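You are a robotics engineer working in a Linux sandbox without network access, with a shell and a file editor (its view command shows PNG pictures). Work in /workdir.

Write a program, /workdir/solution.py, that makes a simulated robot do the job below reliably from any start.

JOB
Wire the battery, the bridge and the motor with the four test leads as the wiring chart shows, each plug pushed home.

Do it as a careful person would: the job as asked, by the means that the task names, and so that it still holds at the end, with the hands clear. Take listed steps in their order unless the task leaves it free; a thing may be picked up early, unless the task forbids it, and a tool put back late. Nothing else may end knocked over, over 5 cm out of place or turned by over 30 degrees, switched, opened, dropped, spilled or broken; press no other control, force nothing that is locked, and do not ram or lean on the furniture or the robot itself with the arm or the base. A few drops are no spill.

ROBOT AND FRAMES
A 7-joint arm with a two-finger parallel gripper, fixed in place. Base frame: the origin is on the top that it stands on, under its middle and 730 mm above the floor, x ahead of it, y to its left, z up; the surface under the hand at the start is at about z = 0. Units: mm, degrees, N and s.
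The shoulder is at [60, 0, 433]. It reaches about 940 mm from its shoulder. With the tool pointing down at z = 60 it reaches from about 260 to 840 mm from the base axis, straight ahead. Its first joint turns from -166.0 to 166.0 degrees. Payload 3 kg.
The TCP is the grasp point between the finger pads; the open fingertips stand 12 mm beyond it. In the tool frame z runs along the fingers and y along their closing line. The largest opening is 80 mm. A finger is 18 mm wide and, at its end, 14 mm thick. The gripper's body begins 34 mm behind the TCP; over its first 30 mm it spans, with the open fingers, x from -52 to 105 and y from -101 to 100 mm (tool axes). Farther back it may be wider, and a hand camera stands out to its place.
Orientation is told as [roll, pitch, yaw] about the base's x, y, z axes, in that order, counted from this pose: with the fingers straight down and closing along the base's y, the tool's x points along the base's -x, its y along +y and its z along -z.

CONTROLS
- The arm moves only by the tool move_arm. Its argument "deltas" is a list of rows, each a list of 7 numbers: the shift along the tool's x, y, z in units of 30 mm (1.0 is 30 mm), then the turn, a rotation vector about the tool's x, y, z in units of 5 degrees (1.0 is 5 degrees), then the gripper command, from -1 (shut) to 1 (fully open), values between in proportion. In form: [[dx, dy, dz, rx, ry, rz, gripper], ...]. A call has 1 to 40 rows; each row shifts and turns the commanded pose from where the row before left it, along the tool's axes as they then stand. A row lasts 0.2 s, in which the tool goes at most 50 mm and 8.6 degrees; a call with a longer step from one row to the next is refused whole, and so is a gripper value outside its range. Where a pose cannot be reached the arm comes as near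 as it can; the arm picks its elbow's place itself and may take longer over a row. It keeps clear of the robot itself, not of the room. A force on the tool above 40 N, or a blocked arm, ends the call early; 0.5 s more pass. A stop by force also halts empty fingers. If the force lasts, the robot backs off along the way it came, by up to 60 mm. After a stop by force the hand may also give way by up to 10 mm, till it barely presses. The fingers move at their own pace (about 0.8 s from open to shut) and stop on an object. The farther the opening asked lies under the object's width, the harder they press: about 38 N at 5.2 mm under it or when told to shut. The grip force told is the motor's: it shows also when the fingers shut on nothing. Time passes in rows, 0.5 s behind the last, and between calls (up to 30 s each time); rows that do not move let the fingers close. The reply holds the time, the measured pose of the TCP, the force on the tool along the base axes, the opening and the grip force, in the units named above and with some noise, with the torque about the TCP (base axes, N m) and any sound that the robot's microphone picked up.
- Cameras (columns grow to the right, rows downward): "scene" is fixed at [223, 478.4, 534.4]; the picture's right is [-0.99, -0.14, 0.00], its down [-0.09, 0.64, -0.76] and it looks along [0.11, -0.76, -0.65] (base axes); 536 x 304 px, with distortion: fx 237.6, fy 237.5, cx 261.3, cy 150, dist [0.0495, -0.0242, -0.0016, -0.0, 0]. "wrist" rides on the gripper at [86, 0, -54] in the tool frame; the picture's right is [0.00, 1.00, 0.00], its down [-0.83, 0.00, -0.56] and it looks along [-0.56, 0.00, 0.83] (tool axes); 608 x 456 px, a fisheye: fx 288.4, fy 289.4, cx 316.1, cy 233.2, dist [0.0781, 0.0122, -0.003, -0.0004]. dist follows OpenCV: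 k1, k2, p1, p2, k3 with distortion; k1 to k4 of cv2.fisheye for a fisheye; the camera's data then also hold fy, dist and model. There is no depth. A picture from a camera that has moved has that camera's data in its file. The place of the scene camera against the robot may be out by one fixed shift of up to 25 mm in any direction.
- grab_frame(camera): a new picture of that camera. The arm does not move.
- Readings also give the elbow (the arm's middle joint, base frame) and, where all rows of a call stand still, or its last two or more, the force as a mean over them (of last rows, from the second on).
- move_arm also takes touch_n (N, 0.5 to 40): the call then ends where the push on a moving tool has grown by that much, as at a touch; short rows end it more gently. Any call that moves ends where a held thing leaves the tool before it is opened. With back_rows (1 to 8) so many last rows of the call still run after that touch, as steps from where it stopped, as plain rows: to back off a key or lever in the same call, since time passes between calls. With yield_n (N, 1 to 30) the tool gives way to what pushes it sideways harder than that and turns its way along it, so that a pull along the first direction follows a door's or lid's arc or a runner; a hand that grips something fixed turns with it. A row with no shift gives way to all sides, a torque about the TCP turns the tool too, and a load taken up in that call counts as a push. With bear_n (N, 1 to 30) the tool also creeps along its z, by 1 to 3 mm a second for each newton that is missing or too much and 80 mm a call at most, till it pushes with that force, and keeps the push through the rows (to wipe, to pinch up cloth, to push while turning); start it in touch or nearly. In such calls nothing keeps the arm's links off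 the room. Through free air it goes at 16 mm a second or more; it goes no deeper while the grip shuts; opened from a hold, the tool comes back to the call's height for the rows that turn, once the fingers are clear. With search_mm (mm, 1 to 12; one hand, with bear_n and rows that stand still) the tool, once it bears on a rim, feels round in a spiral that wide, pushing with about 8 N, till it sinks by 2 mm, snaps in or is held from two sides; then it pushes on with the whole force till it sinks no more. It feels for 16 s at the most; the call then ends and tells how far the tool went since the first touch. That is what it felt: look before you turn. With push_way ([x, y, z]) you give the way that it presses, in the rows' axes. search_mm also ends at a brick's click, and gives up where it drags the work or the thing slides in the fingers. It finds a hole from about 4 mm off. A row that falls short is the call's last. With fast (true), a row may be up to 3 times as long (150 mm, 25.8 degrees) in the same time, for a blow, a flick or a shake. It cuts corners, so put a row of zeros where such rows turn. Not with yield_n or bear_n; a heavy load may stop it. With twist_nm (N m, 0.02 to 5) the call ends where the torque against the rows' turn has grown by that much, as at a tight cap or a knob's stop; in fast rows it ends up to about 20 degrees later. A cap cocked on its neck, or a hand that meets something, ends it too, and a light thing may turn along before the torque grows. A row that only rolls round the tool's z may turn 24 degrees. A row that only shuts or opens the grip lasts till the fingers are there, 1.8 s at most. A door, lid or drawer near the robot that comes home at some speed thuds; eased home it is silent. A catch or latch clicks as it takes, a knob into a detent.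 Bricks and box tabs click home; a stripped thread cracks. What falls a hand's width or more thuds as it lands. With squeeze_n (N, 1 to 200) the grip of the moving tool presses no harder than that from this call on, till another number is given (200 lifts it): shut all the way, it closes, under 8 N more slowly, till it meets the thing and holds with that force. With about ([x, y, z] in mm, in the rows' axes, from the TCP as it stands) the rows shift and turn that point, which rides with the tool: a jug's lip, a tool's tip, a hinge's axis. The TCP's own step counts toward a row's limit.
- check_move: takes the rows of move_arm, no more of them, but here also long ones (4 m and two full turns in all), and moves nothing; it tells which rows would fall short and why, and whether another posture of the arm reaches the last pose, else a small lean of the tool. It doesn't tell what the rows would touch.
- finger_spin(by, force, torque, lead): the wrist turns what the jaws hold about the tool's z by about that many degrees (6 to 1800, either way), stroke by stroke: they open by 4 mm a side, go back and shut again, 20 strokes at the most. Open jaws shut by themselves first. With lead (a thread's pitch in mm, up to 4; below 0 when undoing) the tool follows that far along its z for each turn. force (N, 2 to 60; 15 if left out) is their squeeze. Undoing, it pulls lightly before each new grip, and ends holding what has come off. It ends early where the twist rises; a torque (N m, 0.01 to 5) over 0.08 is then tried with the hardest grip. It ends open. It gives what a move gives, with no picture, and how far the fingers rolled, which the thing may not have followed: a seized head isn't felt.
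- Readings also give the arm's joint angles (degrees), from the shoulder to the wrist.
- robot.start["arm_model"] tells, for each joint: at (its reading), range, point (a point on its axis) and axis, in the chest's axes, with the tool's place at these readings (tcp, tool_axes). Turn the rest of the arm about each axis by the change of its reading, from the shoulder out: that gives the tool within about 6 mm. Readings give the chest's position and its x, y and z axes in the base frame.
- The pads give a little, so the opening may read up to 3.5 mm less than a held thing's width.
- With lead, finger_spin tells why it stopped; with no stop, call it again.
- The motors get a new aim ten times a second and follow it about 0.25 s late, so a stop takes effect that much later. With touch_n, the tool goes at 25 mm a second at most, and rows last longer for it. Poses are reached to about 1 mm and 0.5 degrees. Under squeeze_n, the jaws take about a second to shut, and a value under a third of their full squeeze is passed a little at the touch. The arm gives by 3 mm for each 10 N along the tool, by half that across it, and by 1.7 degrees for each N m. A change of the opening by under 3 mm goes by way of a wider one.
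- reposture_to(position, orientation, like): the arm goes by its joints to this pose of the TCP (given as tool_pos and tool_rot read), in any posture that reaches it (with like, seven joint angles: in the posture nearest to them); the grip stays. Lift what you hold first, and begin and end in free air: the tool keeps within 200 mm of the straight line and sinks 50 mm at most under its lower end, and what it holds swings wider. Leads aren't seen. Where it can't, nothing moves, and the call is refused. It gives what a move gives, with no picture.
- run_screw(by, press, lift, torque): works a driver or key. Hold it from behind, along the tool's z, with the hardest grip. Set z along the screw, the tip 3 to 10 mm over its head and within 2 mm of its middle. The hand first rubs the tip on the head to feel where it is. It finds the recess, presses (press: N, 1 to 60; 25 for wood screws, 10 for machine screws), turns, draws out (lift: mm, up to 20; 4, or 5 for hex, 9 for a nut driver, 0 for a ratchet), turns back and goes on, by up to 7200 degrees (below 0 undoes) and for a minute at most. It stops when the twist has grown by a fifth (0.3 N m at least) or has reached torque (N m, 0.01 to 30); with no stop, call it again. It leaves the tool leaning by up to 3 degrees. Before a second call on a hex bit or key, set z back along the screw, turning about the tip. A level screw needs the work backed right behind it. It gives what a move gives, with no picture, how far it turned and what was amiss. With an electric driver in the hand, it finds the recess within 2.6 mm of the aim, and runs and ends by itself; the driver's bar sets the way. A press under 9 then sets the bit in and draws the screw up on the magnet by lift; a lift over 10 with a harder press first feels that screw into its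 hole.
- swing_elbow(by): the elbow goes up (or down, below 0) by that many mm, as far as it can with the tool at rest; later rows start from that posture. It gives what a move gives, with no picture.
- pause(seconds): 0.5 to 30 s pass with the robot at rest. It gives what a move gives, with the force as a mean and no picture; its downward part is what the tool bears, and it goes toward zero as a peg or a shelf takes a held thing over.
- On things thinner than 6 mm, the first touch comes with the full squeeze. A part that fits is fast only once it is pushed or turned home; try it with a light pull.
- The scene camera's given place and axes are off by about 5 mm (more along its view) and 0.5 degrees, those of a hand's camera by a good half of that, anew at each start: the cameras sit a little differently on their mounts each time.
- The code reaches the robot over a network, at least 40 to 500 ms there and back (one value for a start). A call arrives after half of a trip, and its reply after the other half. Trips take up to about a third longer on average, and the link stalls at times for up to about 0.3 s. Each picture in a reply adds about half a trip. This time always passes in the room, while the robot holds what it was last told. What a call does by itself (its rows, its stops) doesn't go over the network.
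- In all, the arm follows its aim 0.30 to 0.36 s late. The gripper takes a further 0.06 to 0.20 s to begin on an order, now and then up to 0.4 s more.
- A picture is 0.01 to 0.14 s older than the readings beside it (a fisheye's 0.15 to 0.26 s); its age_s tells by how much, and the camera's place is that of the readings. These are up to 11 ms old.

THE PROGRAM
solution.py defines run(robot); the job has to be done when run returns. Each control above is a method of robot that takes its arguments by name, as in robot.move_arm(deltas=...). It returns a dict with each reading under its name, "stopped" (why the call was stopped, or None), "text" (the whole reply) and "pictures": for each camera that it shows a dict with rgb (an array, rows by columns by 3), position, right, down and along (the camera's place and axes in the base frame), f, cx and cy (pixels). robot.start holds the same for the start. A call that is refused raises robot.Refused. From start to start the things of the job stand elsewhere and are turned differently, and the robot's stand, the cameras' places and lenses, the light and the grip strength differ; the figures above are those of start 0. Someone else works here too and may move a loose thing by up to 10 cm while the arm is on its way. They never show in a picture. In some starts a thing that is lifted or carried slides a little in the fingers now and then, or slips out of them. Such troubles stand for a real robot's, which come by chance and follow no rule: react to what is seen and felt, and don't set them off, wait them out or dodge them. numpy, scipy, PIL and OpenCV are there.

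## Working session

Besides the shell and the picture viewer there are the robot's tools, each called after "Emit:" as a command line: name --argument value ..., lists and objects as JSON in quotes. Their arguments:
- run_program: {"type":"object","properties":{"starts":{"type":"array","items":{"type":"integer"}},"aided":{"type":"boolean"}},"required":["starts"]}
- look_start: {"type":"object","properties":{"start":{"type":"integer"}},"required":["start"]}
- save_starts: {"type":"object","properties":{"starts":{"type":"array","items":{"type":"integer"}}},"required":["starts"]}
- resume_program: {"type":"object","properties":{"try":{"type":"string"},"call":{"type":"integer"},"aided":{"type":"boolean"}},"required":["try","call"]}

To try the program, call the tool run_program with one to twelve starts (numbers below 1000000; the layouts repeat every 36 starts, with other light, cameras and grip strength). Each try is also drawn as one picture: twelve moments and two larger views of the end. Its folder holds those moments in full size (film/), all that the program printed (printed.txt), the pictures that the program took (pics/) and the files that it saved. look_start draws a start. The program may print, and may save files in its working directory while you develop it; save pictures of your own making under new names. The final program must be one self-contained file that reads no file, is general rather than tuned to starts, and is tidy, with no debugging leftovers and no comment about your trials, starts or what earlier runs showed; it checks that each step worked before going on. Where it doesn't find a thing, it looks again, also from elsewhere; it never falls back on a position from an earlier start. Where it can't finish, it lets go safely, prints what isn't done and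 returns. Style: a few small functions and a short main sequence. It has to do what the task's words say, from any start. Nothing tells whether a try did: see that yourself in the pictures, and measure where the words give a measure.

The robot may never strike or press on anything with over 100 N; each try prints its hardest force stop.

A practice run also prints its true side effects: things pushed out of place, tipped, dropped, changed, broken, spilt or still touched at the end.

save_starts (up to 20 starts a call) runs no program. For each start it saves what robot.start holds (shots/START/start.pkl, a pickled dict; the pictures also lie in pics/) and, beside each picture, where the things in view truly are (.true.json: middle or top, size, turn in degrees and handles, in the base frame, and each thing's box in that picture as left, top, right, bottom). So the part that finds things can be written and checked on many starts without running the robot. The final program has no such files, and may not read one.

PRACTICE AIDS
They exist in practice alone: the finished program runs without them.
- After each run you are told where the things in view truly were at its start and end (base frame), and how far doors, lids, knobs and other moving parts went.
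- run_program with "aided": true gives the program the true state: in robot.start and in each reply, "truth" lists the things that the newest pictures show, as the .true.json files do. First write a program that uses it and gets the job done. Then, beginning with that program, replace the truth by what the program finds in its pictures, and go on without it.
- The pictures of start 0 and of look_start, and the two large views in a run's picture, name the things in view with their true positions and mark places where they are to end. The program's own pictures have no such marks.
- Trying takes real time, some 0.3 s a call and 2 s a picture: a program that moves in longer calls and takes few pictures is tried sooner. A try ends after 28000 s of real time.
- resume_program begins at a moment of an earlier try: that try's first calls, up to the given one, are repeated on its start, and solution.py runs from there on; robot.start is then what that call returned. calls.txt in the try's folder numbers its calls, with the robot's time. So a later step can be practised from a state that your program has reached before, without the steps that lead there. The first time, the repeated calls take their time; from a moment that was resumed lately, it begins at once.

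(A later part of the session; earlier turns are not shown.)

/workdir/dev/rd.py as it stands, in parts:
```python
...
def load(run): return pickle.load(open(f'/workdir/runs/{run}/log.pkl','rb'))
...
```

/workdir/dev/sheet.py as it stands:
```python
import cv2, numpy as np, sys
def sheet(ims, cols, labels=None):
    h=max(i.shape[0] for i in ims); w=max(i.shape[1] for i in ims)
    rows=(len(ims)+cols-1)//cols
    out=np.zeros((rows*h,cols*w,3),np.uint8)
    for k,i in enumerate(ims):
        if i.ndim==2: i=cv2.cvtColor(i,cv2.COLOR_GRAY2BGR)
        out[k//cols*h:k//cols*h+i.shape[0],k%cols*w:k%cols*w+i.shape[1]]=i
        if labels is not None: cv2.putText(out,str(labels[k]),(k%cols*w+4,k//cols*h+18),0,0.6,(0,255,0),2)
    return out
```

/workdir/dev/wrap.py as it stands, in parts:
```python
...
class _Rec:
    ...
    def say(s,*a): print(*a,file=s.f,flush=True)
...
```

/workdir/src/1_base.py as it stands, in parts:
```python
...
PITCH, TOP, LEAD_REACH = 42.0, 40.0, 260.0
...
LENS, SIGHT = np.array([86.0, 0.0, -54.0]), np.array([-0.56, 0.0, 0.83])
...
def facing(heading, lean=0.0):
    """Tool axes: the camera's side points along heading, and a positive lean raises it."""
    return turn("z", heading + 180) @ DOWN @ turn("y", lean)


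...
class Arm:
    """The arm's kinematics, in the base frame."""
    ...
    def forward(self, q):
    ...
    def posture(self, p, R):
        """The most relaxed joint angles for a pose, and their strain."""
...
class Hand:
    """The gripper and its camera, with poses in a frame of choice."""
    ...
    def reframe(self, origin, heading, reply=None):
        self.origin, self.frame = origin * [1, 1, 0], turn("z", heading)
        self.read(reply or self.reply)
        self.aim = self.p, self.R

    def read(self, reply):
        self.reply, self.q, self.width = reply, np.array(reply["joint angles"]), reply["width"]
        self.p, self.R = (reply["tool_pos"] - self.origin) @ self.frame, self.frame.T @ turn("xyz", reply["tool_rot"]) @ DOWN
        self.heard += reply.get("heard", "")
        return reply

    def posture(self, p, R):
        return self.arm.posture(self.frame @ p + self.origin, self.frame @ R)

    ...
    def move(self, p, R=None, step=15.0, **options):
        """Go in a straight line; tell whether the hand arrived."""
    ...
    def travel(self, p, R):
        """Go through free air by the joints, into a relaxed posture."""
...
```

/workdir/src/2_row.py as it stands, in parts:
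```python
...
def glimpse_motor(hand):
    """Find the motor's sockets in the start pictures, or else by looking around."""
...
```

View /workdir/dev/a.png

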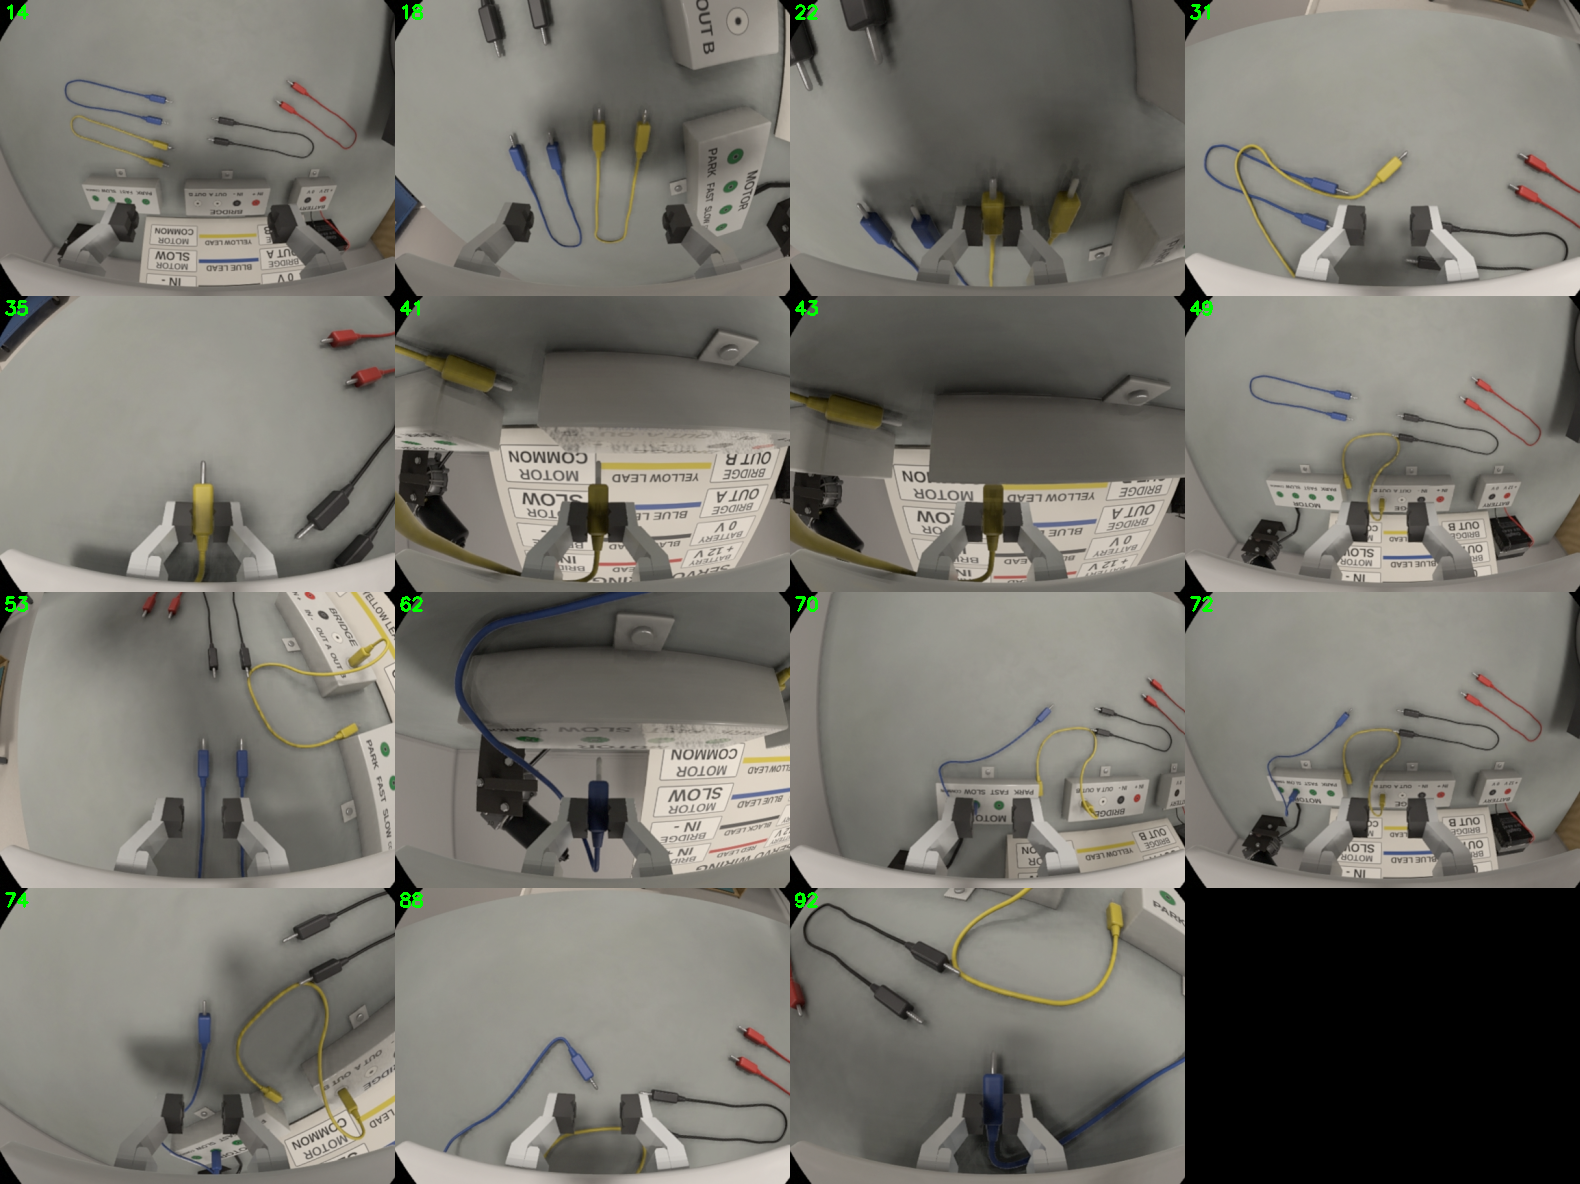

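```bash
cd /workdir/dev; python -c "
from rd import *
ims=[]
for k in (7,17,35,22):
    st=pickle.load(open(f'/workdir/shots/{k}/start.pkl','rb')); d=st['pictures']['scene']; print(k,d['position'],d['along'],st['elbow'],st['joint angles'])
    a=Arm(st); print(a.forward(np.array([st['joint angles']]))[2].round())
    ims.append((255*(d['rgb'][...,::-1]/255)**.7).astype(np.uint8))
cv2.imwrite('a.png',sheet(ims,2))
st=pickle.load(open(f'/workdir/shots/0/start.pkl','rb')); a=Arm(st)
print('     '+' '.join(f'{h:4d}' for h in range(-180,180,15)))
for r in range(280,800,40):
    print(r,' '.join(f'{min(99,a.posture(np.array([r,0,16.]),facing(h,45))[1]):4.1f}' for h in range(-180,180,15)))
"; cat ../runs/007_start7/trace.txt | cut -c1-200 | head; cat ../runs/006_start7/trace.txt | cut -c1-200 | head -8;  cat ../runs/006_start35/trace.txt | cut -c1-200 | head -8
```

```text
7 [-17.4 -13.6 873.1] [ 0.2401  0.555  -0.7964] [-189.7, 32.9, 644.2] [10.9, -44.9, 103.8, 113.1, 49.5, 64.3, 93.1]
[[[  60.    0.  433.]
  [  60.    0.  433.]
  [-159.  -42.  657.]
  [-188.   34.  643.]
  [-271.  399.  525.]
  [-271.  399.  525.]
  [-276.  487.  418.]]]
17 [-13.  -58.5 808. ] [ 0.2213  0.6183 -0.7541] [-207.1, 40.8, 613.8] [8.3, -51.3, 105.4, 113.9, 57.1, 63.7, 87.7]
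[[[  60.    0.  433.]
  [  60.    0.  433.]
  [-184.  -36.  631.]
  [-209.   41.  613.]
  [-264.  408.  484.]
  [-264.  408.  484.]
  [-261.  496.  377.]]]
35 [-136.2 -204.3  459.6] [ 0.2689  0.8498 -0.4533] [-141.9, -127.0, 654.9] [51.2, -51.1, 66.3, 157.3, 53.3, 62.7, 74.6]
[[[  60.    0.  433.]
  [  60.    0.  433.]
  [ -94. -192.  631.]
  [-140. -128.  657.]
  [-107.  240.  525.]
  [-107.  240.  525.]
  [ -84.  325.  418.]]]
22 [-1.000e-01 -6.350e+01  8.032e+02] [ 0.2455  0.6278 -0.7387] [-205.0, 42.4, 617.5] [8.1, -50.9, 104.7, 114.0, 56.5, 64.1, 87.2]
[[[  60.    0.  433.]
  [  60.    0.  433.]
  [-183.  -35.  632.]
  [-207.   43.  616.]
  [-258.  411.  490.]
  [-258.  411.  490.]
  [-254.  499.  383.]]]
     -180 -165 -150 -135 -120 -105  -90  -75  -60  -45  -30  -15    0   15   30   45   60   75   90  105  120  135  150  165
280  0.0  0.0  0.1  0.2  0.3  0.5  0.7  1.0  1.3  1.7  2.2  3.1  4.5  3.1  2.2  1.7  1.3  1.0  0.7  0.5  0.3  0.2  0.1  0.0
320  0.0  0.0  0.0  0.1  0.2  0.3  0.5  0.8  1.1  1.5  2.1  3.6  5.4  3.6  2.1  1.5  1.1  0.8  0.5  0.3  0.2  0.1  0.0  0.0
360  0.0  0.0  0.0  0.1  0.1  0.3  0.4  0.6  0.9  1.3  2.0  4.1 99.0  4.1  2.0  1.3  0.9  0.6  0.4  0.3  0.1  0.1  0.0  0.0
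400  0.0  0.0  0.0  0.1  0.1  0.2  0.4  0.6  0.8  1.1  1.9  4.3 99.0  4.3  1.9  1.1  0.8  0.6  0.4  0.2  0.1  0.1  0.0  0.0
440  0.0  0.0  0.0  0.1  0.1  0.2  0.4  0.6  0.8  1.1  1.8  4.4 99.0  4.4  1.8  1.1  0.8  0.6  0.4  0.2  0.1  0.1  0.0  0.0
480  0.0  0.0  0.0  0.1  0.1  0.2  0.3  0.5  0.8  1.1  1.7  4.4 99.0  4.4  1.7  1.1  0.8  0.5  0.3  0.2  0.1  0.1  0.0  0.0
520  0.0  0.0  0.0  0.1  0.1  0.2  0.3  0.5  0.7  1.1  1.6  4.2 99.0  4.2  1.6  1.1  0.7  0.5  0.3  0.2  0.1  0.1  0.0  0.0
560  0.0  0.0  0.0  0.0  0.1  0.2  0.3  0.5  0.7  1.0  1.5  3.9 99.0  3.9  1.5  1.0  0.7  0.5  0.3  0.2  0.1  0.0  0.0  0.0
600  0.0  0.0  0.0  0.0  0.1  0.1  0.3  0.4  0.6  0.9  1.4  3.5 99.0  3.5  1.4  0.9  0.6  0.4  0.3  0.1  0.1  0.0  0.0  0.0
640  0.2  0.1  0.1  0.0  0.1  0.1  0.2  0.4  0.6  0.9  1.3  3.1 99.0  3.1  1.3  0.9  0.6  0.4  0.2  0.1  0.1  0.0  0.1  0.1
680 99.0 99.0  1.1  0.3  0.1  0.1  0.2  0.3  0.5  0.8  1.2  2.6  5.2  2.5  1.2  0.8  0.5  0.3  0.2  0.1  0.1  0.3  1.1 99.0
720 99.0 99.0 99.0 99.0  0.6  0.2  0.2  0.3  0.5  0.7  1.0  2.0  4.3  2.0  1.1  0.7  0.5  0.3  0.2  0.2  0.6 99.0 99.0 99.0
760 99.0 99.0 99.0 99.0 99.0  1.0  0.3  0.2  0.4  0.6  0.9  1.4  3.3  1.4  0.9  0.6  0.4  0.3  0.3  1.0 99.0 99.0 99.0 99.0
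0.24283743 [202.95227279 777.95227279  40.        ] 44.99999999999999
1 3.9 move13  [28.5,497.7,378.9] [0.0,0.1,0.1] F[0.9,-0.3,-0.1] w80.2/0 q[-7,-86,71,126,76,102,45]  {'out of reach, approached as far as the arm can': "row 11 (row 11: the arm would meet the robot's b
(array([ 8.79816367e+01,  1.32076271e+01, -6.69069168e-02,  1.20743411e+02,
       -1.30434679e+01,  5.70755061e+01, -3.89095959e+01]), np.float64(0.011816936588370661))
reposture_to REFUSED it found no way there; nothing moved
real 4.475872993469238cat: ../runs/006_start7/trace.txt: No such file or directory
cat: ../runs/006_start35/trace.txt: No such file or directory
```

View /workdir/dev/a.png

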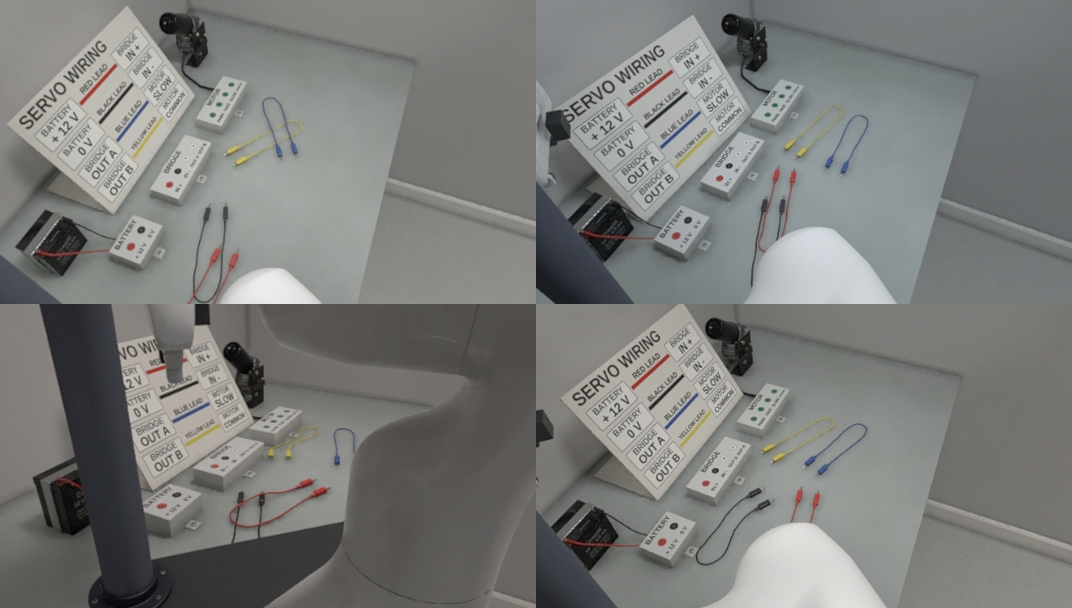

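```bash
cd /workdir; cat runs/007_start7/trace.txt | cut -c150-700 | head -3; cat runs/006_start7/calls.txt runs/006_start35/calls.txt | cut -c1-300| head -20; cat runs/006_start7/printed.txt runs/006_start35/printed.txt | cut -c1-400 | head -20; cd dev; python -c "
from rd import *
ims=[]
for k in range(36):
    st=pickle.load(open(f'/workdir/shots/{k}/start.pkl','rb')); d=st['pictures']['scene']
    print(k,d['position'],st['tool_pos'],st['elbow'],np.round(st['joint angles']).astype(int))
print(st.keys()); print(st['text'])
"
```

```text
: "row 11 (row 11: the arm would meet the robot's body; short by 36.0 mm and 0.0 degrees)"}

1 1.3 s move_arm
1 1.4 s move_arm
go 1.3 [-276.3, 487.6, 398.8] [0.1, 0.1, 0.1] F [0.9, -0.3, 0.0] w 80.2 0.3 [15.3, -47.7, 92.0, 108.1, 49.5, 76.4, 92.8] None []
[[127.5  -4.8   3.1 129.4 -22.9  59.6 -71.6]] [2.33675524e-13]
Traceback (most recent call last):
  File "solution.py", line 61, in run
    r=b.note(robot.reposture_to(position=[float(v) for v in P],orientation=rpy(R),like=[float(v) for v in q[0]]),'rep');
             ~~~~~~~~~~~~~~~~~~^^^^^^^^^^^^^^^^^^^^^^^^^^^^^^^^^^^^^^^^^^^^^^^^^^^^^^^^^^^^^^^^^^^^^^^^^^^^^^^^^
Refused: it found no way there; nothing moved
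go 1.4 [-83.9, 325.3, 400.1] [0.1, 0.0, 0.0] F [-0.4, 0.2, -0.1] w 79.9 0.1 [52.0, -58.0, 55.1, 151.4, 45.7, 76.4, 75.8] None []
[[116.8  -4.7   3.1 129.4 -22.9  59.6 -71.5]] [2.75563861e-13]
Traceback (most recent call last):
0 [223.  478.4 534.4] [490.6, 269.8, 308.6] [144.9, 51.3, 745.3] [ 31   3   1 134   0  42  32]
1 [  16.1 -476.4  350.3] [390.2, 391.3, 262.4] [148.2, 97.3, 734.0] [ 48   9   2 135   0  36  50]
2 [ 151.9 -398.6  930.1] [470.4, 118.2, 298.1] [96.1, 13.8, 757.0] [ 13  -8   3 150   1  38  16]
3 [-305.7 -253.7  366.3] [513.5, -211.4, 295.4] [154.6, -41.8, 745.7] [-24   4  -1 136   0  40 -25]
4 [-117.2 -348.3  907.8] [359.0, -388.1, 279.9] [120.7, -81.5, 743.9] [-52   4  -1 139   0  37 -52]
5 [ -12.  -362.8  650.7] [437.7, 209.7, 329.6] [76.5, 10.9, 757.9] [ 27 -11   2 148   1  43  29]
6 [889.4 -45.2 824.9] [324.8, 372.6, 286.5] [104.2, 61.2, 752.6] [ 54  -2   1 145   0  37  55]
7 [-17.4 -13.6 873.1] [-276.3, 487.1, 318.4] [-189.7, 32.9, 644.2] [ 11 -45 104 113  50  64  93]
8 [502.8 499.1 928.3] [69.2, 467.4, 252.4] [59.4, 106.1, 744.5] [ 92   4  -3 144   0  32  89]
9 [ 919.6 -211.5  823.2] [288.1, 390.4, 266.8] [102.2, 72.4, 748.5] [ 60   0   0 146   0  33  60]
10 [ -26.9 -326.8  678.3] [483.1, -44.4, 303.2] [93.0, -16.4, 757.3] [  9  -9 -15 150  -4  39  -3]
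11 [207.7  46.4 915.4] [446.9, -126.8, 354.3] [33.6, -23.2, 758.3] [ -1 -19 -17 150  -8  48 -12]
12 [ 603.4 -655.6  771.9] [495.3, 39.8, 317.4] [92.9, 4.1, 757.7] [  2  -9   3 147   1  41   5]
13 [ 487.2 -846.3  630.6] [439.2, -206.2, 359.9] [34.3, -52.4, 755.8] [  9 -18 -38 146 -14  50 -18]
14 [ -24.2 -459.3  313.2] [469.7, 304.8, 351.7] [125.4, 48.1, 751.6] [ 36  -1   0 132   0  49  37]
15 [-158.1 -298.9 1296.9] [371.3, -260.7, 337.7] [55.5, 8.1, 759.3] [-40 -17   0 152   0  45 -40]
16 [-233.7   44.1  504.9] [484.9, 14.1, 309.2] [87.9, 2.4, 760.3] [  0 -10   2 150   0  40   2]
17 [-13.  -58.5 808. ] [-260.8, 495.4, 276.8] [-207.1, 40.8, 613.8] [  8 -51 105 114  57  64  88]
18 [  88.2 -258.5  791.5] [441.7, -123.3, 312.1] [44.9, -55.3, 756.8] [ 16 -17 -35 154 -15  41  -7]
19 [-153.9  -16.9  672.9] [58.7, -404.8, 260.7] [57.8, -50.3, 758.0] [-90  -6   0 155   0  31 -90]
20 [-125.  -183.1  694.9] [543.3, -135.3, 268.2] [165.6, -58.2, 735.2] [-53   9  36 137  -9  36  -9]
21 [-318.8 -178.8  497.1] [544.5, -100.5, 260.1] [173.7, -51.6, 735.0] [-49   9  36 138  -9  35  -5]
22 [-1.000e-01 -6.350e+01  8.032e+02] [-254.5, 498.8, 282.9] [-205.0, 42.4, 617.5] [  8 -51 105 114  56  64  87]
23 [ 955.5 -328.1  628.2] [507.6, 62.5, 353.6] [83.0, 6.8, 759.3] [  5 -10   3 143   1  48   8]
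24 [ 949.3 -103.9  799.8] [505.5, 151.7, 332.0] [112.9, 20.1, 753.6] [ 16  -5   2 140   0  44  19]
25 [-165.6 -190.7  667. ] [443.8, -195.7, 348.1] [36.2, -66.0, 749.8] [ 16 -18 -43 146 -16  48 -15]
26 [ 948.  -191.6  702. ] [432.1, 123.4, 296.6] [64.9, 3.2, 760.6] [ 18 -14   1 156   0  37  18]
27 [-232.5   12.1  461.4] [339.1, 404.7, 310.4] [111.4, 71.5, 748.0] [ 55   1   0 138   0  42  56]
28 [385.8 655.1 528.6] [22.6, 517.3, 259.0] [23.9, 138.1, 726.8] [120  12 -25 134   8  36  88]
29 [  93.8 -157.6  911.5] [-77.1, -443.6, 359.3] [49.0, -32.2, 757.4] [-106   -9   -1  140    0   49 -107]
30 [458.  372.  934.5] [-25.7, 409.6, 305.9] [-13.9, 7.7, 751.5] [ 52 -16  51 151  19  41  88]
31 [952.7  60.3 811.5] [334.1, 410.2, 354.5] [94.3, 51.3, 751.8] [ 54  -4   2 135   0  49  56]
32 [735.5 480.1 784.7] [348.7, 332.1, 322.9] [77.4, 25.5, 760.1] [ 47  -9   2 147   0  42  49]
33 [ 641.  -696.4  840.7] [452.2, 149.0, 310.4] [76.2, 7.3, 760.1] [ 19 -11   2 151   0  40  20]
34 [-345.3   95.7  457.5] [-14.2, -388.2, 284.1] [55.2, -19.2, 758.3] [-100  -11    0  156    0   35 -101]
35 [-136.2 -204.3  459.6] [-84.1, 325.2, 318.0] [-141.9, -127.0, 654.9] [ 51 -51  66 157  53  63  75]
dict_keys(['stopped', 'text', 'clock', 'tool_pos', 'tool_rot', 'wrist_force', 'ft_torque', 'width', 'gripper_force', 'joint angles', 'elbow', 'chest position', 'chest axes', 'pictures', 'arm_model'])
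clock: 0.0
tool_pos: [-84.1, 325.2, 318.0]
tool_rot: [0.0, 0.0, 0.0]
wrist_force: [-0.8, 0.9, 0.6]
ft_torque: [0.0, 0.0, 0.03]
width: 79.9
gripper_force: 0.0
joint angles: [51.2, -51.1, 66.3, 157.3, 53.3, 62.7, 74.6]
elbow: [-141.9, -127.0, 654.9]
chest position: [-0.0, -0.0, 433.0]
chest axes: [[1.0, 0.0002, 0.0], [-0.0002, 1.0, 0.0], [0.0, 0.0, 1.0]]
```

View /workdir/runs/007_start7/film.png

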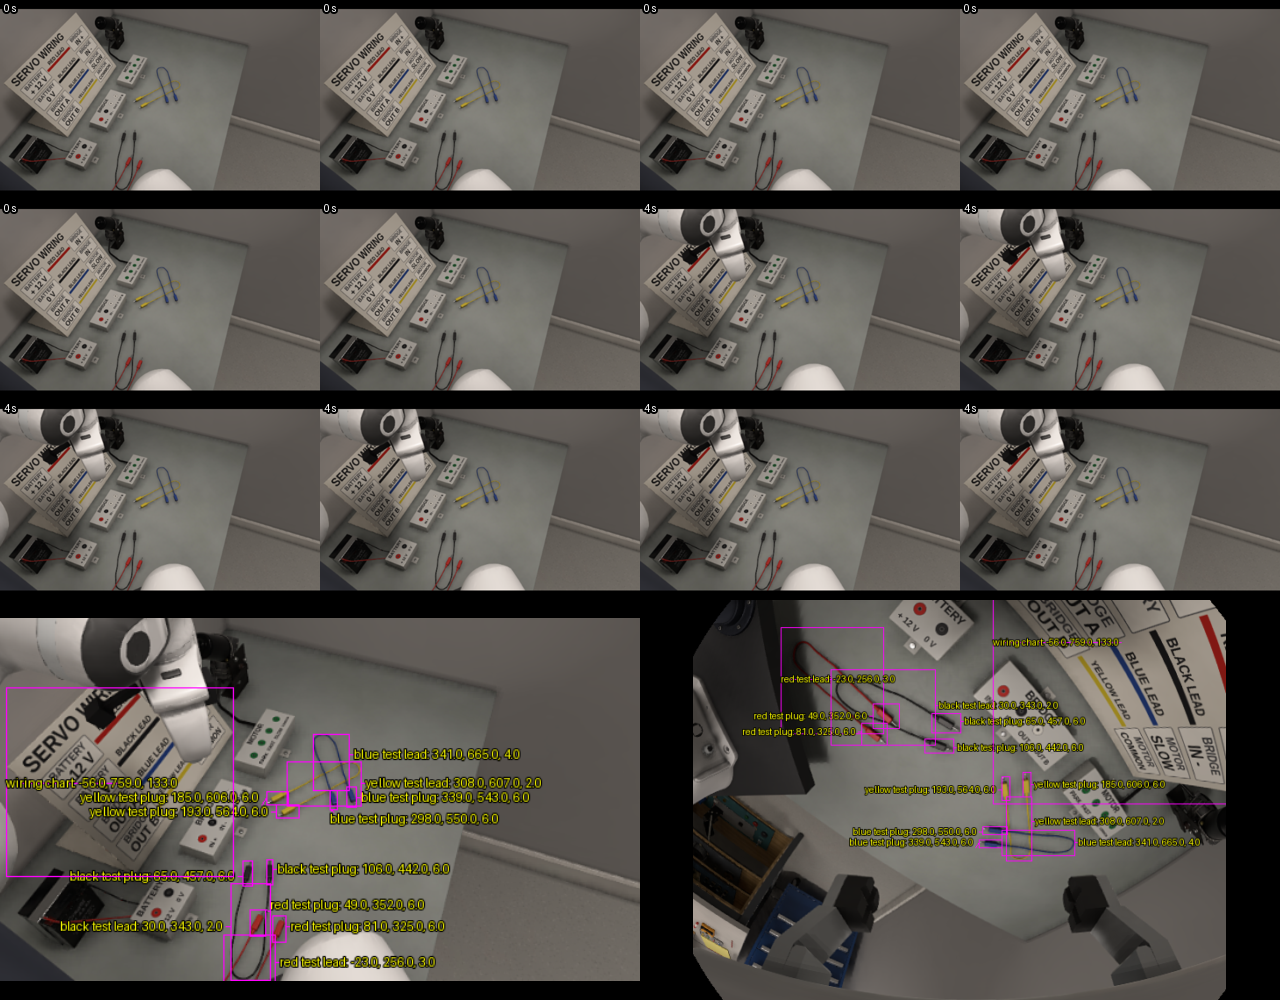

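```bash
cd /workdir/src; cat > x1.py <<'EOF'


def run(robot):
    hand = Hand(robot)
    hand.reframe(*glimpse_motor(hand))
    R = facing(-90, 15); p = np.array([-240, -60, TOP]) - R @ (LENS + SIGHT * 350)
    for k in range(4):
        hand.read(robot.swing_elbow(by=300)); say(hand.reply['elbow']); hand.aim = hand.p, hand.R
        try:
            hand.travel(p, R); say('ok', k); break
        except Trouble as t:
            say(t)
            hand.move(hand.p + (p - hand.p) * [1, 1, 0] * 0.25, step=25)
EOF
cat 1_base.py 2_row.py x1.py ../dev/wrap.py > ../solution.py
```

```text
(no output)
```

Emit:
run_program --starts '[7,17,35]' --aided true

```text
start 7: the program ran to its end; ended at 13 s after 21 calls; force stops 0; side effects: none; picture: runs/010_start7/film.png
truly, at the start (base frame, mm): red test lead middle [-23.0, 256.0, 3.0]; red test plug middle [81.0, 325.0, 6.0], turned -44.0 degrees; red test plug middle [49.0, 352.0, 6.0], turned -47.0 degrees; black test lead middle [30.0, 343.0, 2.0]; black test plug middle [106.0, 442.0, 6.0], turned -24.0 degrees; black test plug middle [65.0, 457.0, 6.0], turned -33.0 degrees; blue test lead middle [341.0, 665.0, 4.0]; blue test plug middle [339.0, 543.0, 6.0], turned 169.0 degrees; blue test plug middle [298.0, 550.0, 6.0], turned 169.0 degrees; yellow test lead middle [308.0, 607.0, 2.0]; yellow test plug middle [193.0, 564.0, 6.0], turned 101.0 degrees; yellow test plug middle [185.0, 606.0, 6.0], turned 101.0 degrees; wiring chart middle [-56.0, 759.0, 133.0], turned 45.0 degrees
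truly, at the end (base frame, mm): red test lead middle [-23.0, 256.0, 3.0]; red test plug middle [81.0, 325.0, 6.0], turned -44.0 degrees; red test plug middle [49.0, 352.0, 6.0], turned -47.0 degrees; black test lead middle [30.0, 343.0, 2.0]; black test plug middle [106.0, 442.0, 6.0], turned -24.0 degrees; black test plug middle [65.0, 457.0, 6.0], turned -33.0 degrees; blue test lead middle [341.0, 665.0, 4.0]; blue test plug middle [339.0, 543.0, 6.0], turned 169.0 degrees; blue test plug middle [298.0, 550.0, 6.0], turned 169.0 degrees; yellow test lead middle [308.0, 607.0, 2.0]; yellow test plug middle [193.0, 564.0, 6.0], turned 101.0 degrees; yellow test plug middle [185.0, 606.0, 6.0], turned 101.0 degrees; wiring chart middle [-56.0, 759.0, 133.0], turned 45.0 degrees

start 17: the program ran to its end; ended at 16 s after 21 calls; force stops 0; side effects: none; picture: runs/010_start17/film.png
truly, at the start (base frame, mm): red test lead middle [102.0, 421.0, 2.0]; red test plug middle [178.0, 517.0, 6.0], turned -28.0 degrees; red test plug middle [141.0, 538.0, 6.0], turned -29.0 degrees; black test lead middle [57.0, 345.0, 3.0]; black test plug middle [127.0, 447.0, 6.0], turned -26.0 degrees; black test plug middle [87.0, 462.0, 6.0], turned -29.0 degrees; blue test lead middle [377.0, 599.0, 2.0]; blue test plug middle [308.0, 498.0, 6.0], turned 136.0 degrees; blue test plug middle [278.0, 528.0, 6.0], turned 136.0 degrees; yellow test lead middle [313.0, 666.0, 2.0]; yellow test plug middle [223.0, 582.0, 6.0], turned 123.0 degrees; yellow test plug middle [200.0, 617.0, 6.0], turned 123.0 degrees; wiring chart middle [-79.0, 714.0, 133.0], turned 40.0 degrees
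truly, at the end (base frame, mm): red test lead middle [102.0, 421.0, 2.0]; red test plug middle [178.0, 517.0, 6.0], turned -28.0 degrees; red test plug middle [141.0, 538.0, 6.0], turned -29.0 degrees; black test lead middle [57.0, 345.0, 3.0]; black test plug middle [127.0, 447.0, 6.0], turned -26.0 degrees; black test plug middle [87.0, 462.0, 6.0], turned -29.0 degrees; blue test lead middle [377.0, 599.0, 2.0]; blue test plug middle [308.0, 498.0, 6.0], turned 136.0 degrees; blue test plug middle [278.0, 528.0, 6.0], turned 136.0 degrees; yellow test lead middle [313.0, 666.0, 2.0]; yellow test plug middle [223.0, 582.0, 6.0], turned 123.0 degrees; yellow test plug middle [200.0, 617.0, 6.0], turned 123.0 degrees; wiring chart middle [-79.0, 714.0, 133.0], turned 40.0 degrees

start 35: the program ran to its end; ended at 18 s after 21 calls; force stops 0; side effects: none; picture: runs/010_start35/film.png
truly, at the start (base frame, mm): red test lead middle [81.0, 417.0, 7.0]; red test plug middle [200.0, 437.0, 6.0], turned -71.0 degrees; red test plug middle [187.0, 477.0, 6.0], turned -71.0 degrees; black test lead middle [16.0, 344.0, 2.0]; black test plug middle [79.0, 450.0, 6.0], turned -20.0 degrees; black test plug middle [39.0, 465.0, 6.0], turned -20.0 degrees; blue test lead middle [365.0, 649.0, 2.0]; blue test plug middle [331.0, 532.0, 6.0], turned 154.0 degrees; blue test plug middle [294.0, 550.0, 6.0], turned 154.0 degrees; yellow test lead middle [256.0, 701.0, 2.0]; yellow test plug middle [196.0, 610.0, 6.0], turned 159.0 degrees; yellow test plug middle [156.0, 625.0, 6.0], turned 159.0 degrees
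truly, at the end (base frame, mm): red test lead middle [81.0, 417.0, 7.0]; red test plug middle [200.0, 437.0, 6.0], turned -71.0 degrees; red test plug middle [187.0, 477.0, 6.0], turned -71.0 degrees; black test lead middle [16.0, 344.0, 2.0]; black test plug middle [79.0, 450.0, 6.0], turned -20.0 degrees; black test plug middle [39.0, 465.0, 6.0], turned -20.0 degrees; blue test lead middle [365.0, 649.0, 2.0]; blue test plug middle [331.0, 532.0, 6.0], turned 154.0 degrees; blue test plug middle [294.0, 550.0, 6.0], turned 154.0 degrees; yellow test lead middle [256.0, 701.0, 2.0]; yellow test plug middle [196.0, 610.0, 6.0], turned 159.0 degrees; yellow test plug middle [156.0, 625.0, 6.0], turned 159.0 degrees
```

```bash
cd /workdir; for r in runs/010*; do echo $r; cut -c1-260 $r/trace.txt; done
```

```text
runs/010_start17
1 2.6 move5  [-259.5,496.3,379.3] [0.1,0.0,0.1] F[0.3,-0.2,-0.1] w80.0/0 q[14,-49,93,110,52,75,90]  
2 3.8 swin {'by': 300} [-259.4,496.4,379.5] [0.0,0.0,0.1] F[0.0,-0.9,-0.8] w80.0/0 q[13,-49,93,110,52,75,90]  {'out of reach, approached as far as the arm can': 'row 1'}
[-193.3, 25.9, 634.8]
reposture_to REFUSED it found no way there; nothing moved
reposture_to REFUSED it found no way there; nothing moved
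reposture_to REFUSED it found no way there; nothing moved
the arm did not get to its place
3 6.0 move4  [-164.7,502.0,378.9] [0.1,0.1,0.1] F[0.4,-0.6,0.7] w80.0/0 q[12,-60,83,117,60,82,75]  
4 7.2 swin {'by': 300} [-164.7,502.0,378.9] [0.0,0.0,0.1] F[0.5,-0.7,-0.5] w80.0/0 q[12,-60,83,117,60,82,75]  {'out of reach, approached as far as the arm can': 'row 1'}
[-219.8, 26.8, 599.8]
reposture_to REFUSED it found no way there; nothing moved
reposture_to REFUSED it found no way there; nothing moved
reposture_to REFUSED it found no way there; nothing moved
the arm did not get to its place
5 9.7 move3  [-90.9,507.2,379.2] [0.0,0.1,0.1] F[-0.7,0.2,0.5] w80.0/0 q[5,-72,78,120,68,91,62]  
6 10.9 swin {'by': 300} [-90.9,507.2,379.3] [0.0,0.0,0.1] F[0.3,-0.6,0.0] w80.0/0 q[5,-72,77,120,68,91,62]  {'out of reach, approached as far as the arm can': 'row 1'}
[-243.2, 50.1, 545.8]
reposture_to REFUSED it found no way there; nothing moved
reposture_to REFUSED it found no way there; nothing moved
reposture_to REFUSED it found no way there; nothing moved
the arm did not get to its place
7 13.0 move3  [-37.2,509.3,379.3] [0.0,0.1,0.1] F[0.7,0.4,-0.9] w80.0/0 q[-1,-78,75,122,72,96,54]  
8 14.1 swin {'by': 300} [-37.3,509.3,379.2] [0.0,0.0,0.1] F[-0.2,-0.5,0.4] w80.0/0 q[-1,-78,75,122,72,96,54]  {'out of reach, approached as far as the arm can': 'row 1'}
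[-245.9, 80.5, 517.9]
reposture_to REFUSED it found no way there; nothing moved
reposture_to REFUSED it found no way there; nothing moved
reposture_to REFUSED it found no way there; nothing moved
the arm did not get to its place
9 16.0 move2  [-0.9,514.0,380.1] [0.0,0.1,0.1] F[0.5,-0.2,-0.1] w80.0/0 q[-5,-79,74,122,72,97,50]  {'out of reach, approached as far as the arm can': "row 2 (row 2: the arm would meet the robot's body; short by 5.0 mm and 0.0 degrees)"}
real 27.760884284973145
runs/010_start35
1 2.3 move3  [-83.9,325.0,380.0] [0.1,0.0,0.0] F[-0.4,0.2,-0.2] w79.9/0 q[54,-55,57,153,46,72,77]  
2 3.5 swin {'by': 300} [-83.9,325.0,379.8] [0.0,0.0,0.0] F[-0.3,-0.3,0.0] w79.9/0 q[53,-55,57,153,46,72,77]  {'out of reach, approached as far as the arm can': 'row 1'}
[-134.7, -147.9, 647.8]
reposture_to REFUSED it found no way there; nothing moved
reposture_to REFUSED it found no way there; nothing moved
reposture_to REFUSED it found no way there; nothing moved
the arm did not get to its place
3 7.1 move3  [-40.7,366.0,379.7] [0.0,0.0,0.0] F[-0.3,-1.2,0.4] w79.9/0 q[24,-82,66,146,66,97,54]  {'out of reach, approached as far as the arm can': "row 3 (row 3: the arm would meet the robot's body; short by 12.0 mm and 0.0 degrees)"}
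4 8.4 swin {'by': 300} [-40.8,365.9,379.7] [0.0,0.0,0.0] F[-0.4,-0.6,-0.3] w79.9/0 q[24,-83,66,146,66,97,54]  {'out of reach, approached as far as the arm can': 'row 1'}
[-255.8, -54.4, 506.4]
reposture_to REFUSED it found no way there; nothing moved
reposture_to REFUSED it found no way there; nothing moved
reposture_to REFUSED it found no way there; nothing moved
the arm did not get to its place
5 10.8 move3  [-40.8,365.9,379.7] [0.0,0.0,0.0] F[-0.8,-0.7,-0.6] w79.9/0 q[24,-83,66,146,66,97,54]  {'out of reach, approached as far as the arm can': "row 1 (row 1: the arm would meet the robot's body; short by 18.0 mm and 0.0 degrees)"}
6 12.1 swin {'by': 300} [-40.8,365.9,379.7] [0.0,0.0,0.0] F[0.1,0.0,-0.9] w79.9/0 q[24,-83,66,146,66,97,54]  {'out of reach, approached as far as the arm can': 'row 1'}
[-255.8, -54.4, 506.4]
reposture_to REFUSED it found no way there; nothing moved
reposture_to REFUSED it found no way there; nothing moved
reposture_to REFUSED it found no way there; nothing moved
the arm did not get to its place
7 14.3 move3  [-40.8,365.9,379.7] [0.0,0.0,0.0] F[0.6,0.6,0.1] w79.9/0 q[24,-83,66,146,66,97,54]  {'out of reach, approached as far as the arm can': "row 1 (row 1: the arm would meet the robot's body; short by 19.0 mm and 0.0 degrees)"}
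8 15.6 swin {'by': 300} [-40.8,365.9,379.7] [0.0,0.0,0.0] F[0.4,0.1,-0.4] w79.9/0 q[24,-83,66,146,66,97,54]  {'out of reach, approached as far as the arm can': 'row 1'}
[-255.8, -54.4, 506.4]
reposture_to REFUSED it found no way there; nothing moved
reposture_to REFUSED it found no way there; nothing moved
reposture_to REFUSED it found no way there; nothing moved
the arm did not get to its place
9 18.0 move3  [-40.8,365.9,379.7] [0.0,0.0,0.0] F[-0.7,0.0,-1.2] w79.9/0 q[24,-83,66,146,66,97,54]  {'out of reach, approached as far as the arm can': "row 1 (row 1: the arm would meet the robot's body; short by 19.0 mm and 0.0 degrees)"}
real 30.965229511260986
runs/010_start7
1 2.0 move3  [-276.6,487.3,378.8] [0.1,0.1,0.1] F[1.0,-0.3,-0.1] w80.2/0 q[14,-45,96,110,48,72,94]  
2 3.0 swin {'by': 300} [-276.5,487.4,378.6] [0.1,0.0,0.1] F[-0.3,-1.0,1.1] w80.2/0 q[14,-45,96,110,48,72,94]  {'out of reach, approached as far as the arm can': 'row 1'}
[-181.7, 21.7, 649.8]
reposture_to REFUSED it found no way there; nothing moved
reposture_to REFUSED it found no way there; nothing moved
reposture_to REFUSED it found no way there; nothing moved
the arm did not get to its place
3 4.8 move4  [-180.2,498.9,377.8] [0.1,0.1,0.1] F[0.0,0.9,-0.6] w80.2/0 q[13,-57,85,117,58,80,78]  
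4 5.8 swin {'by': 300} [-180.2,499.0,377.6] [0.1,0.0,0.1] F[-0.9,-0.2,-0.1] w80.2/0 q[13,-57,85,117,58,80,78]  {'out of reach, approached as far as the arm can': 'row 1'}
[-214.0, 20.7, 611.5]
reposture_to REFUSED it found no way there; nothing moved
reposture_to REFUSED it found no way there; nothing moved
reposture_to REFUSED it found no way there; nothing moved
the arm did not get to its place
5 7.8 move3  [-106.4,507.3,378.5] [0.0,0.2,0.1] F[-0.1,0.0,-0.3] w80.2/0 q[7,-69,79,120,66,88,65]  
6 8.8 swin {'by': 300} [-106.4,507.3,378.5] [0.1,0.0,0.1] F[-0.9,0.4,-0.3] w80.2/0 q[7,-69,79,120,66,88,65]  {'out of reach, approached as far as the arm can': 'row 1'}
[-234.9, 47.5, 565.2]
reposture_to REFUSED it found no way there; nothing moved
reposture_to REFUSED it found no way there; nothing moved
reposture_to REFUSED it found no way there; nothing moved
the arm did not get to its place
7 10.4 move3  [-54.6,513.1,379.7] [0.1,0.1,0.1] F[-0.7,-0.6,-0.4] w80.2/0 q[0,-77,76,121,72,96,57]  
8 11.4 swin {'by': 300} [-54.5,513.1,379.6] [0.1,0.0,0.1] F[0.1,-0.2,-0.4] w80.2/0 q[0,-77,76,121,72,96,57]  {'out of reach, approached as far as the arm can': 'row 1'}
[-243.1, 78.4, 522.4]
reposture_to REFUSED it found no way there; nothing moved
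reposture_to REFUSED it found no way there; nothing moved
reposture_to REFUSED it found no way there; nothing moved
the arm did not get to its place
9 12.8 move2  [-13.7,518.7,379.4] [0.0,0.1,0.1] F[-0.6,0.0,-0.1] w80.2/0 q[-4,-78,75,121,72,96,52]  
real 26.868699312210083
```

```bash
cd /workdir/dev; python -c "
from rd import *
import matplotlib; 
" 2>&1 | tail -1; python -c "
from rd import *
im=np.full((900,900,3),255,np.uint8); im2=im.copy()
f=lambda p:(int(450+p[0]),int(650-p[1])); g=lambda p:(int(300+p[1]),int(880-p[2]))
for run,c in (('010_start17',(255,0,0)),('010_start35',(0,0,255)),('010_start7',(0,160,0))):
    log=load(run); a=Arm(log[0][2])
    Q=np.array([r['joint angles'] for n,k,r in log if 'joint angles' in r]); tcp,tool,pts,ax=a.forward(Q)
    for P,t in zip(pts,tcp):
        P=np.r_[P,[t]]
        for u,v in zip(P,P[1:]): cv2.line(im,f(u),f(v),c,1); cv2.line(im2,g(u),g(v),c,1)
cv2.circle(im,f((-165,160)),30,(0,0,0),2); cv2.rectangle(im,f((-210,-140)),f((145,205)),(0,0,0),1)
cv2.imwrite('a.png',np.hstack([im,im2]))
ims=[]
for k in (1,3,14,21,34,27,16,28):
    st=pickle.load(open(f'/workdir/shots/{k}/start.pkl','rb')); d=st['pictures']['scene']
    ims.append((255*(d['rgb'][...,::-1]/255)**.7).astype(np.uint8))
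cv2.imwrite('b.png',sheet(ims,3,(1,3,14,21,34,27,16,28)))
"
```

```text
ModuleNotFoundError: No module named 'matplotlib'
```

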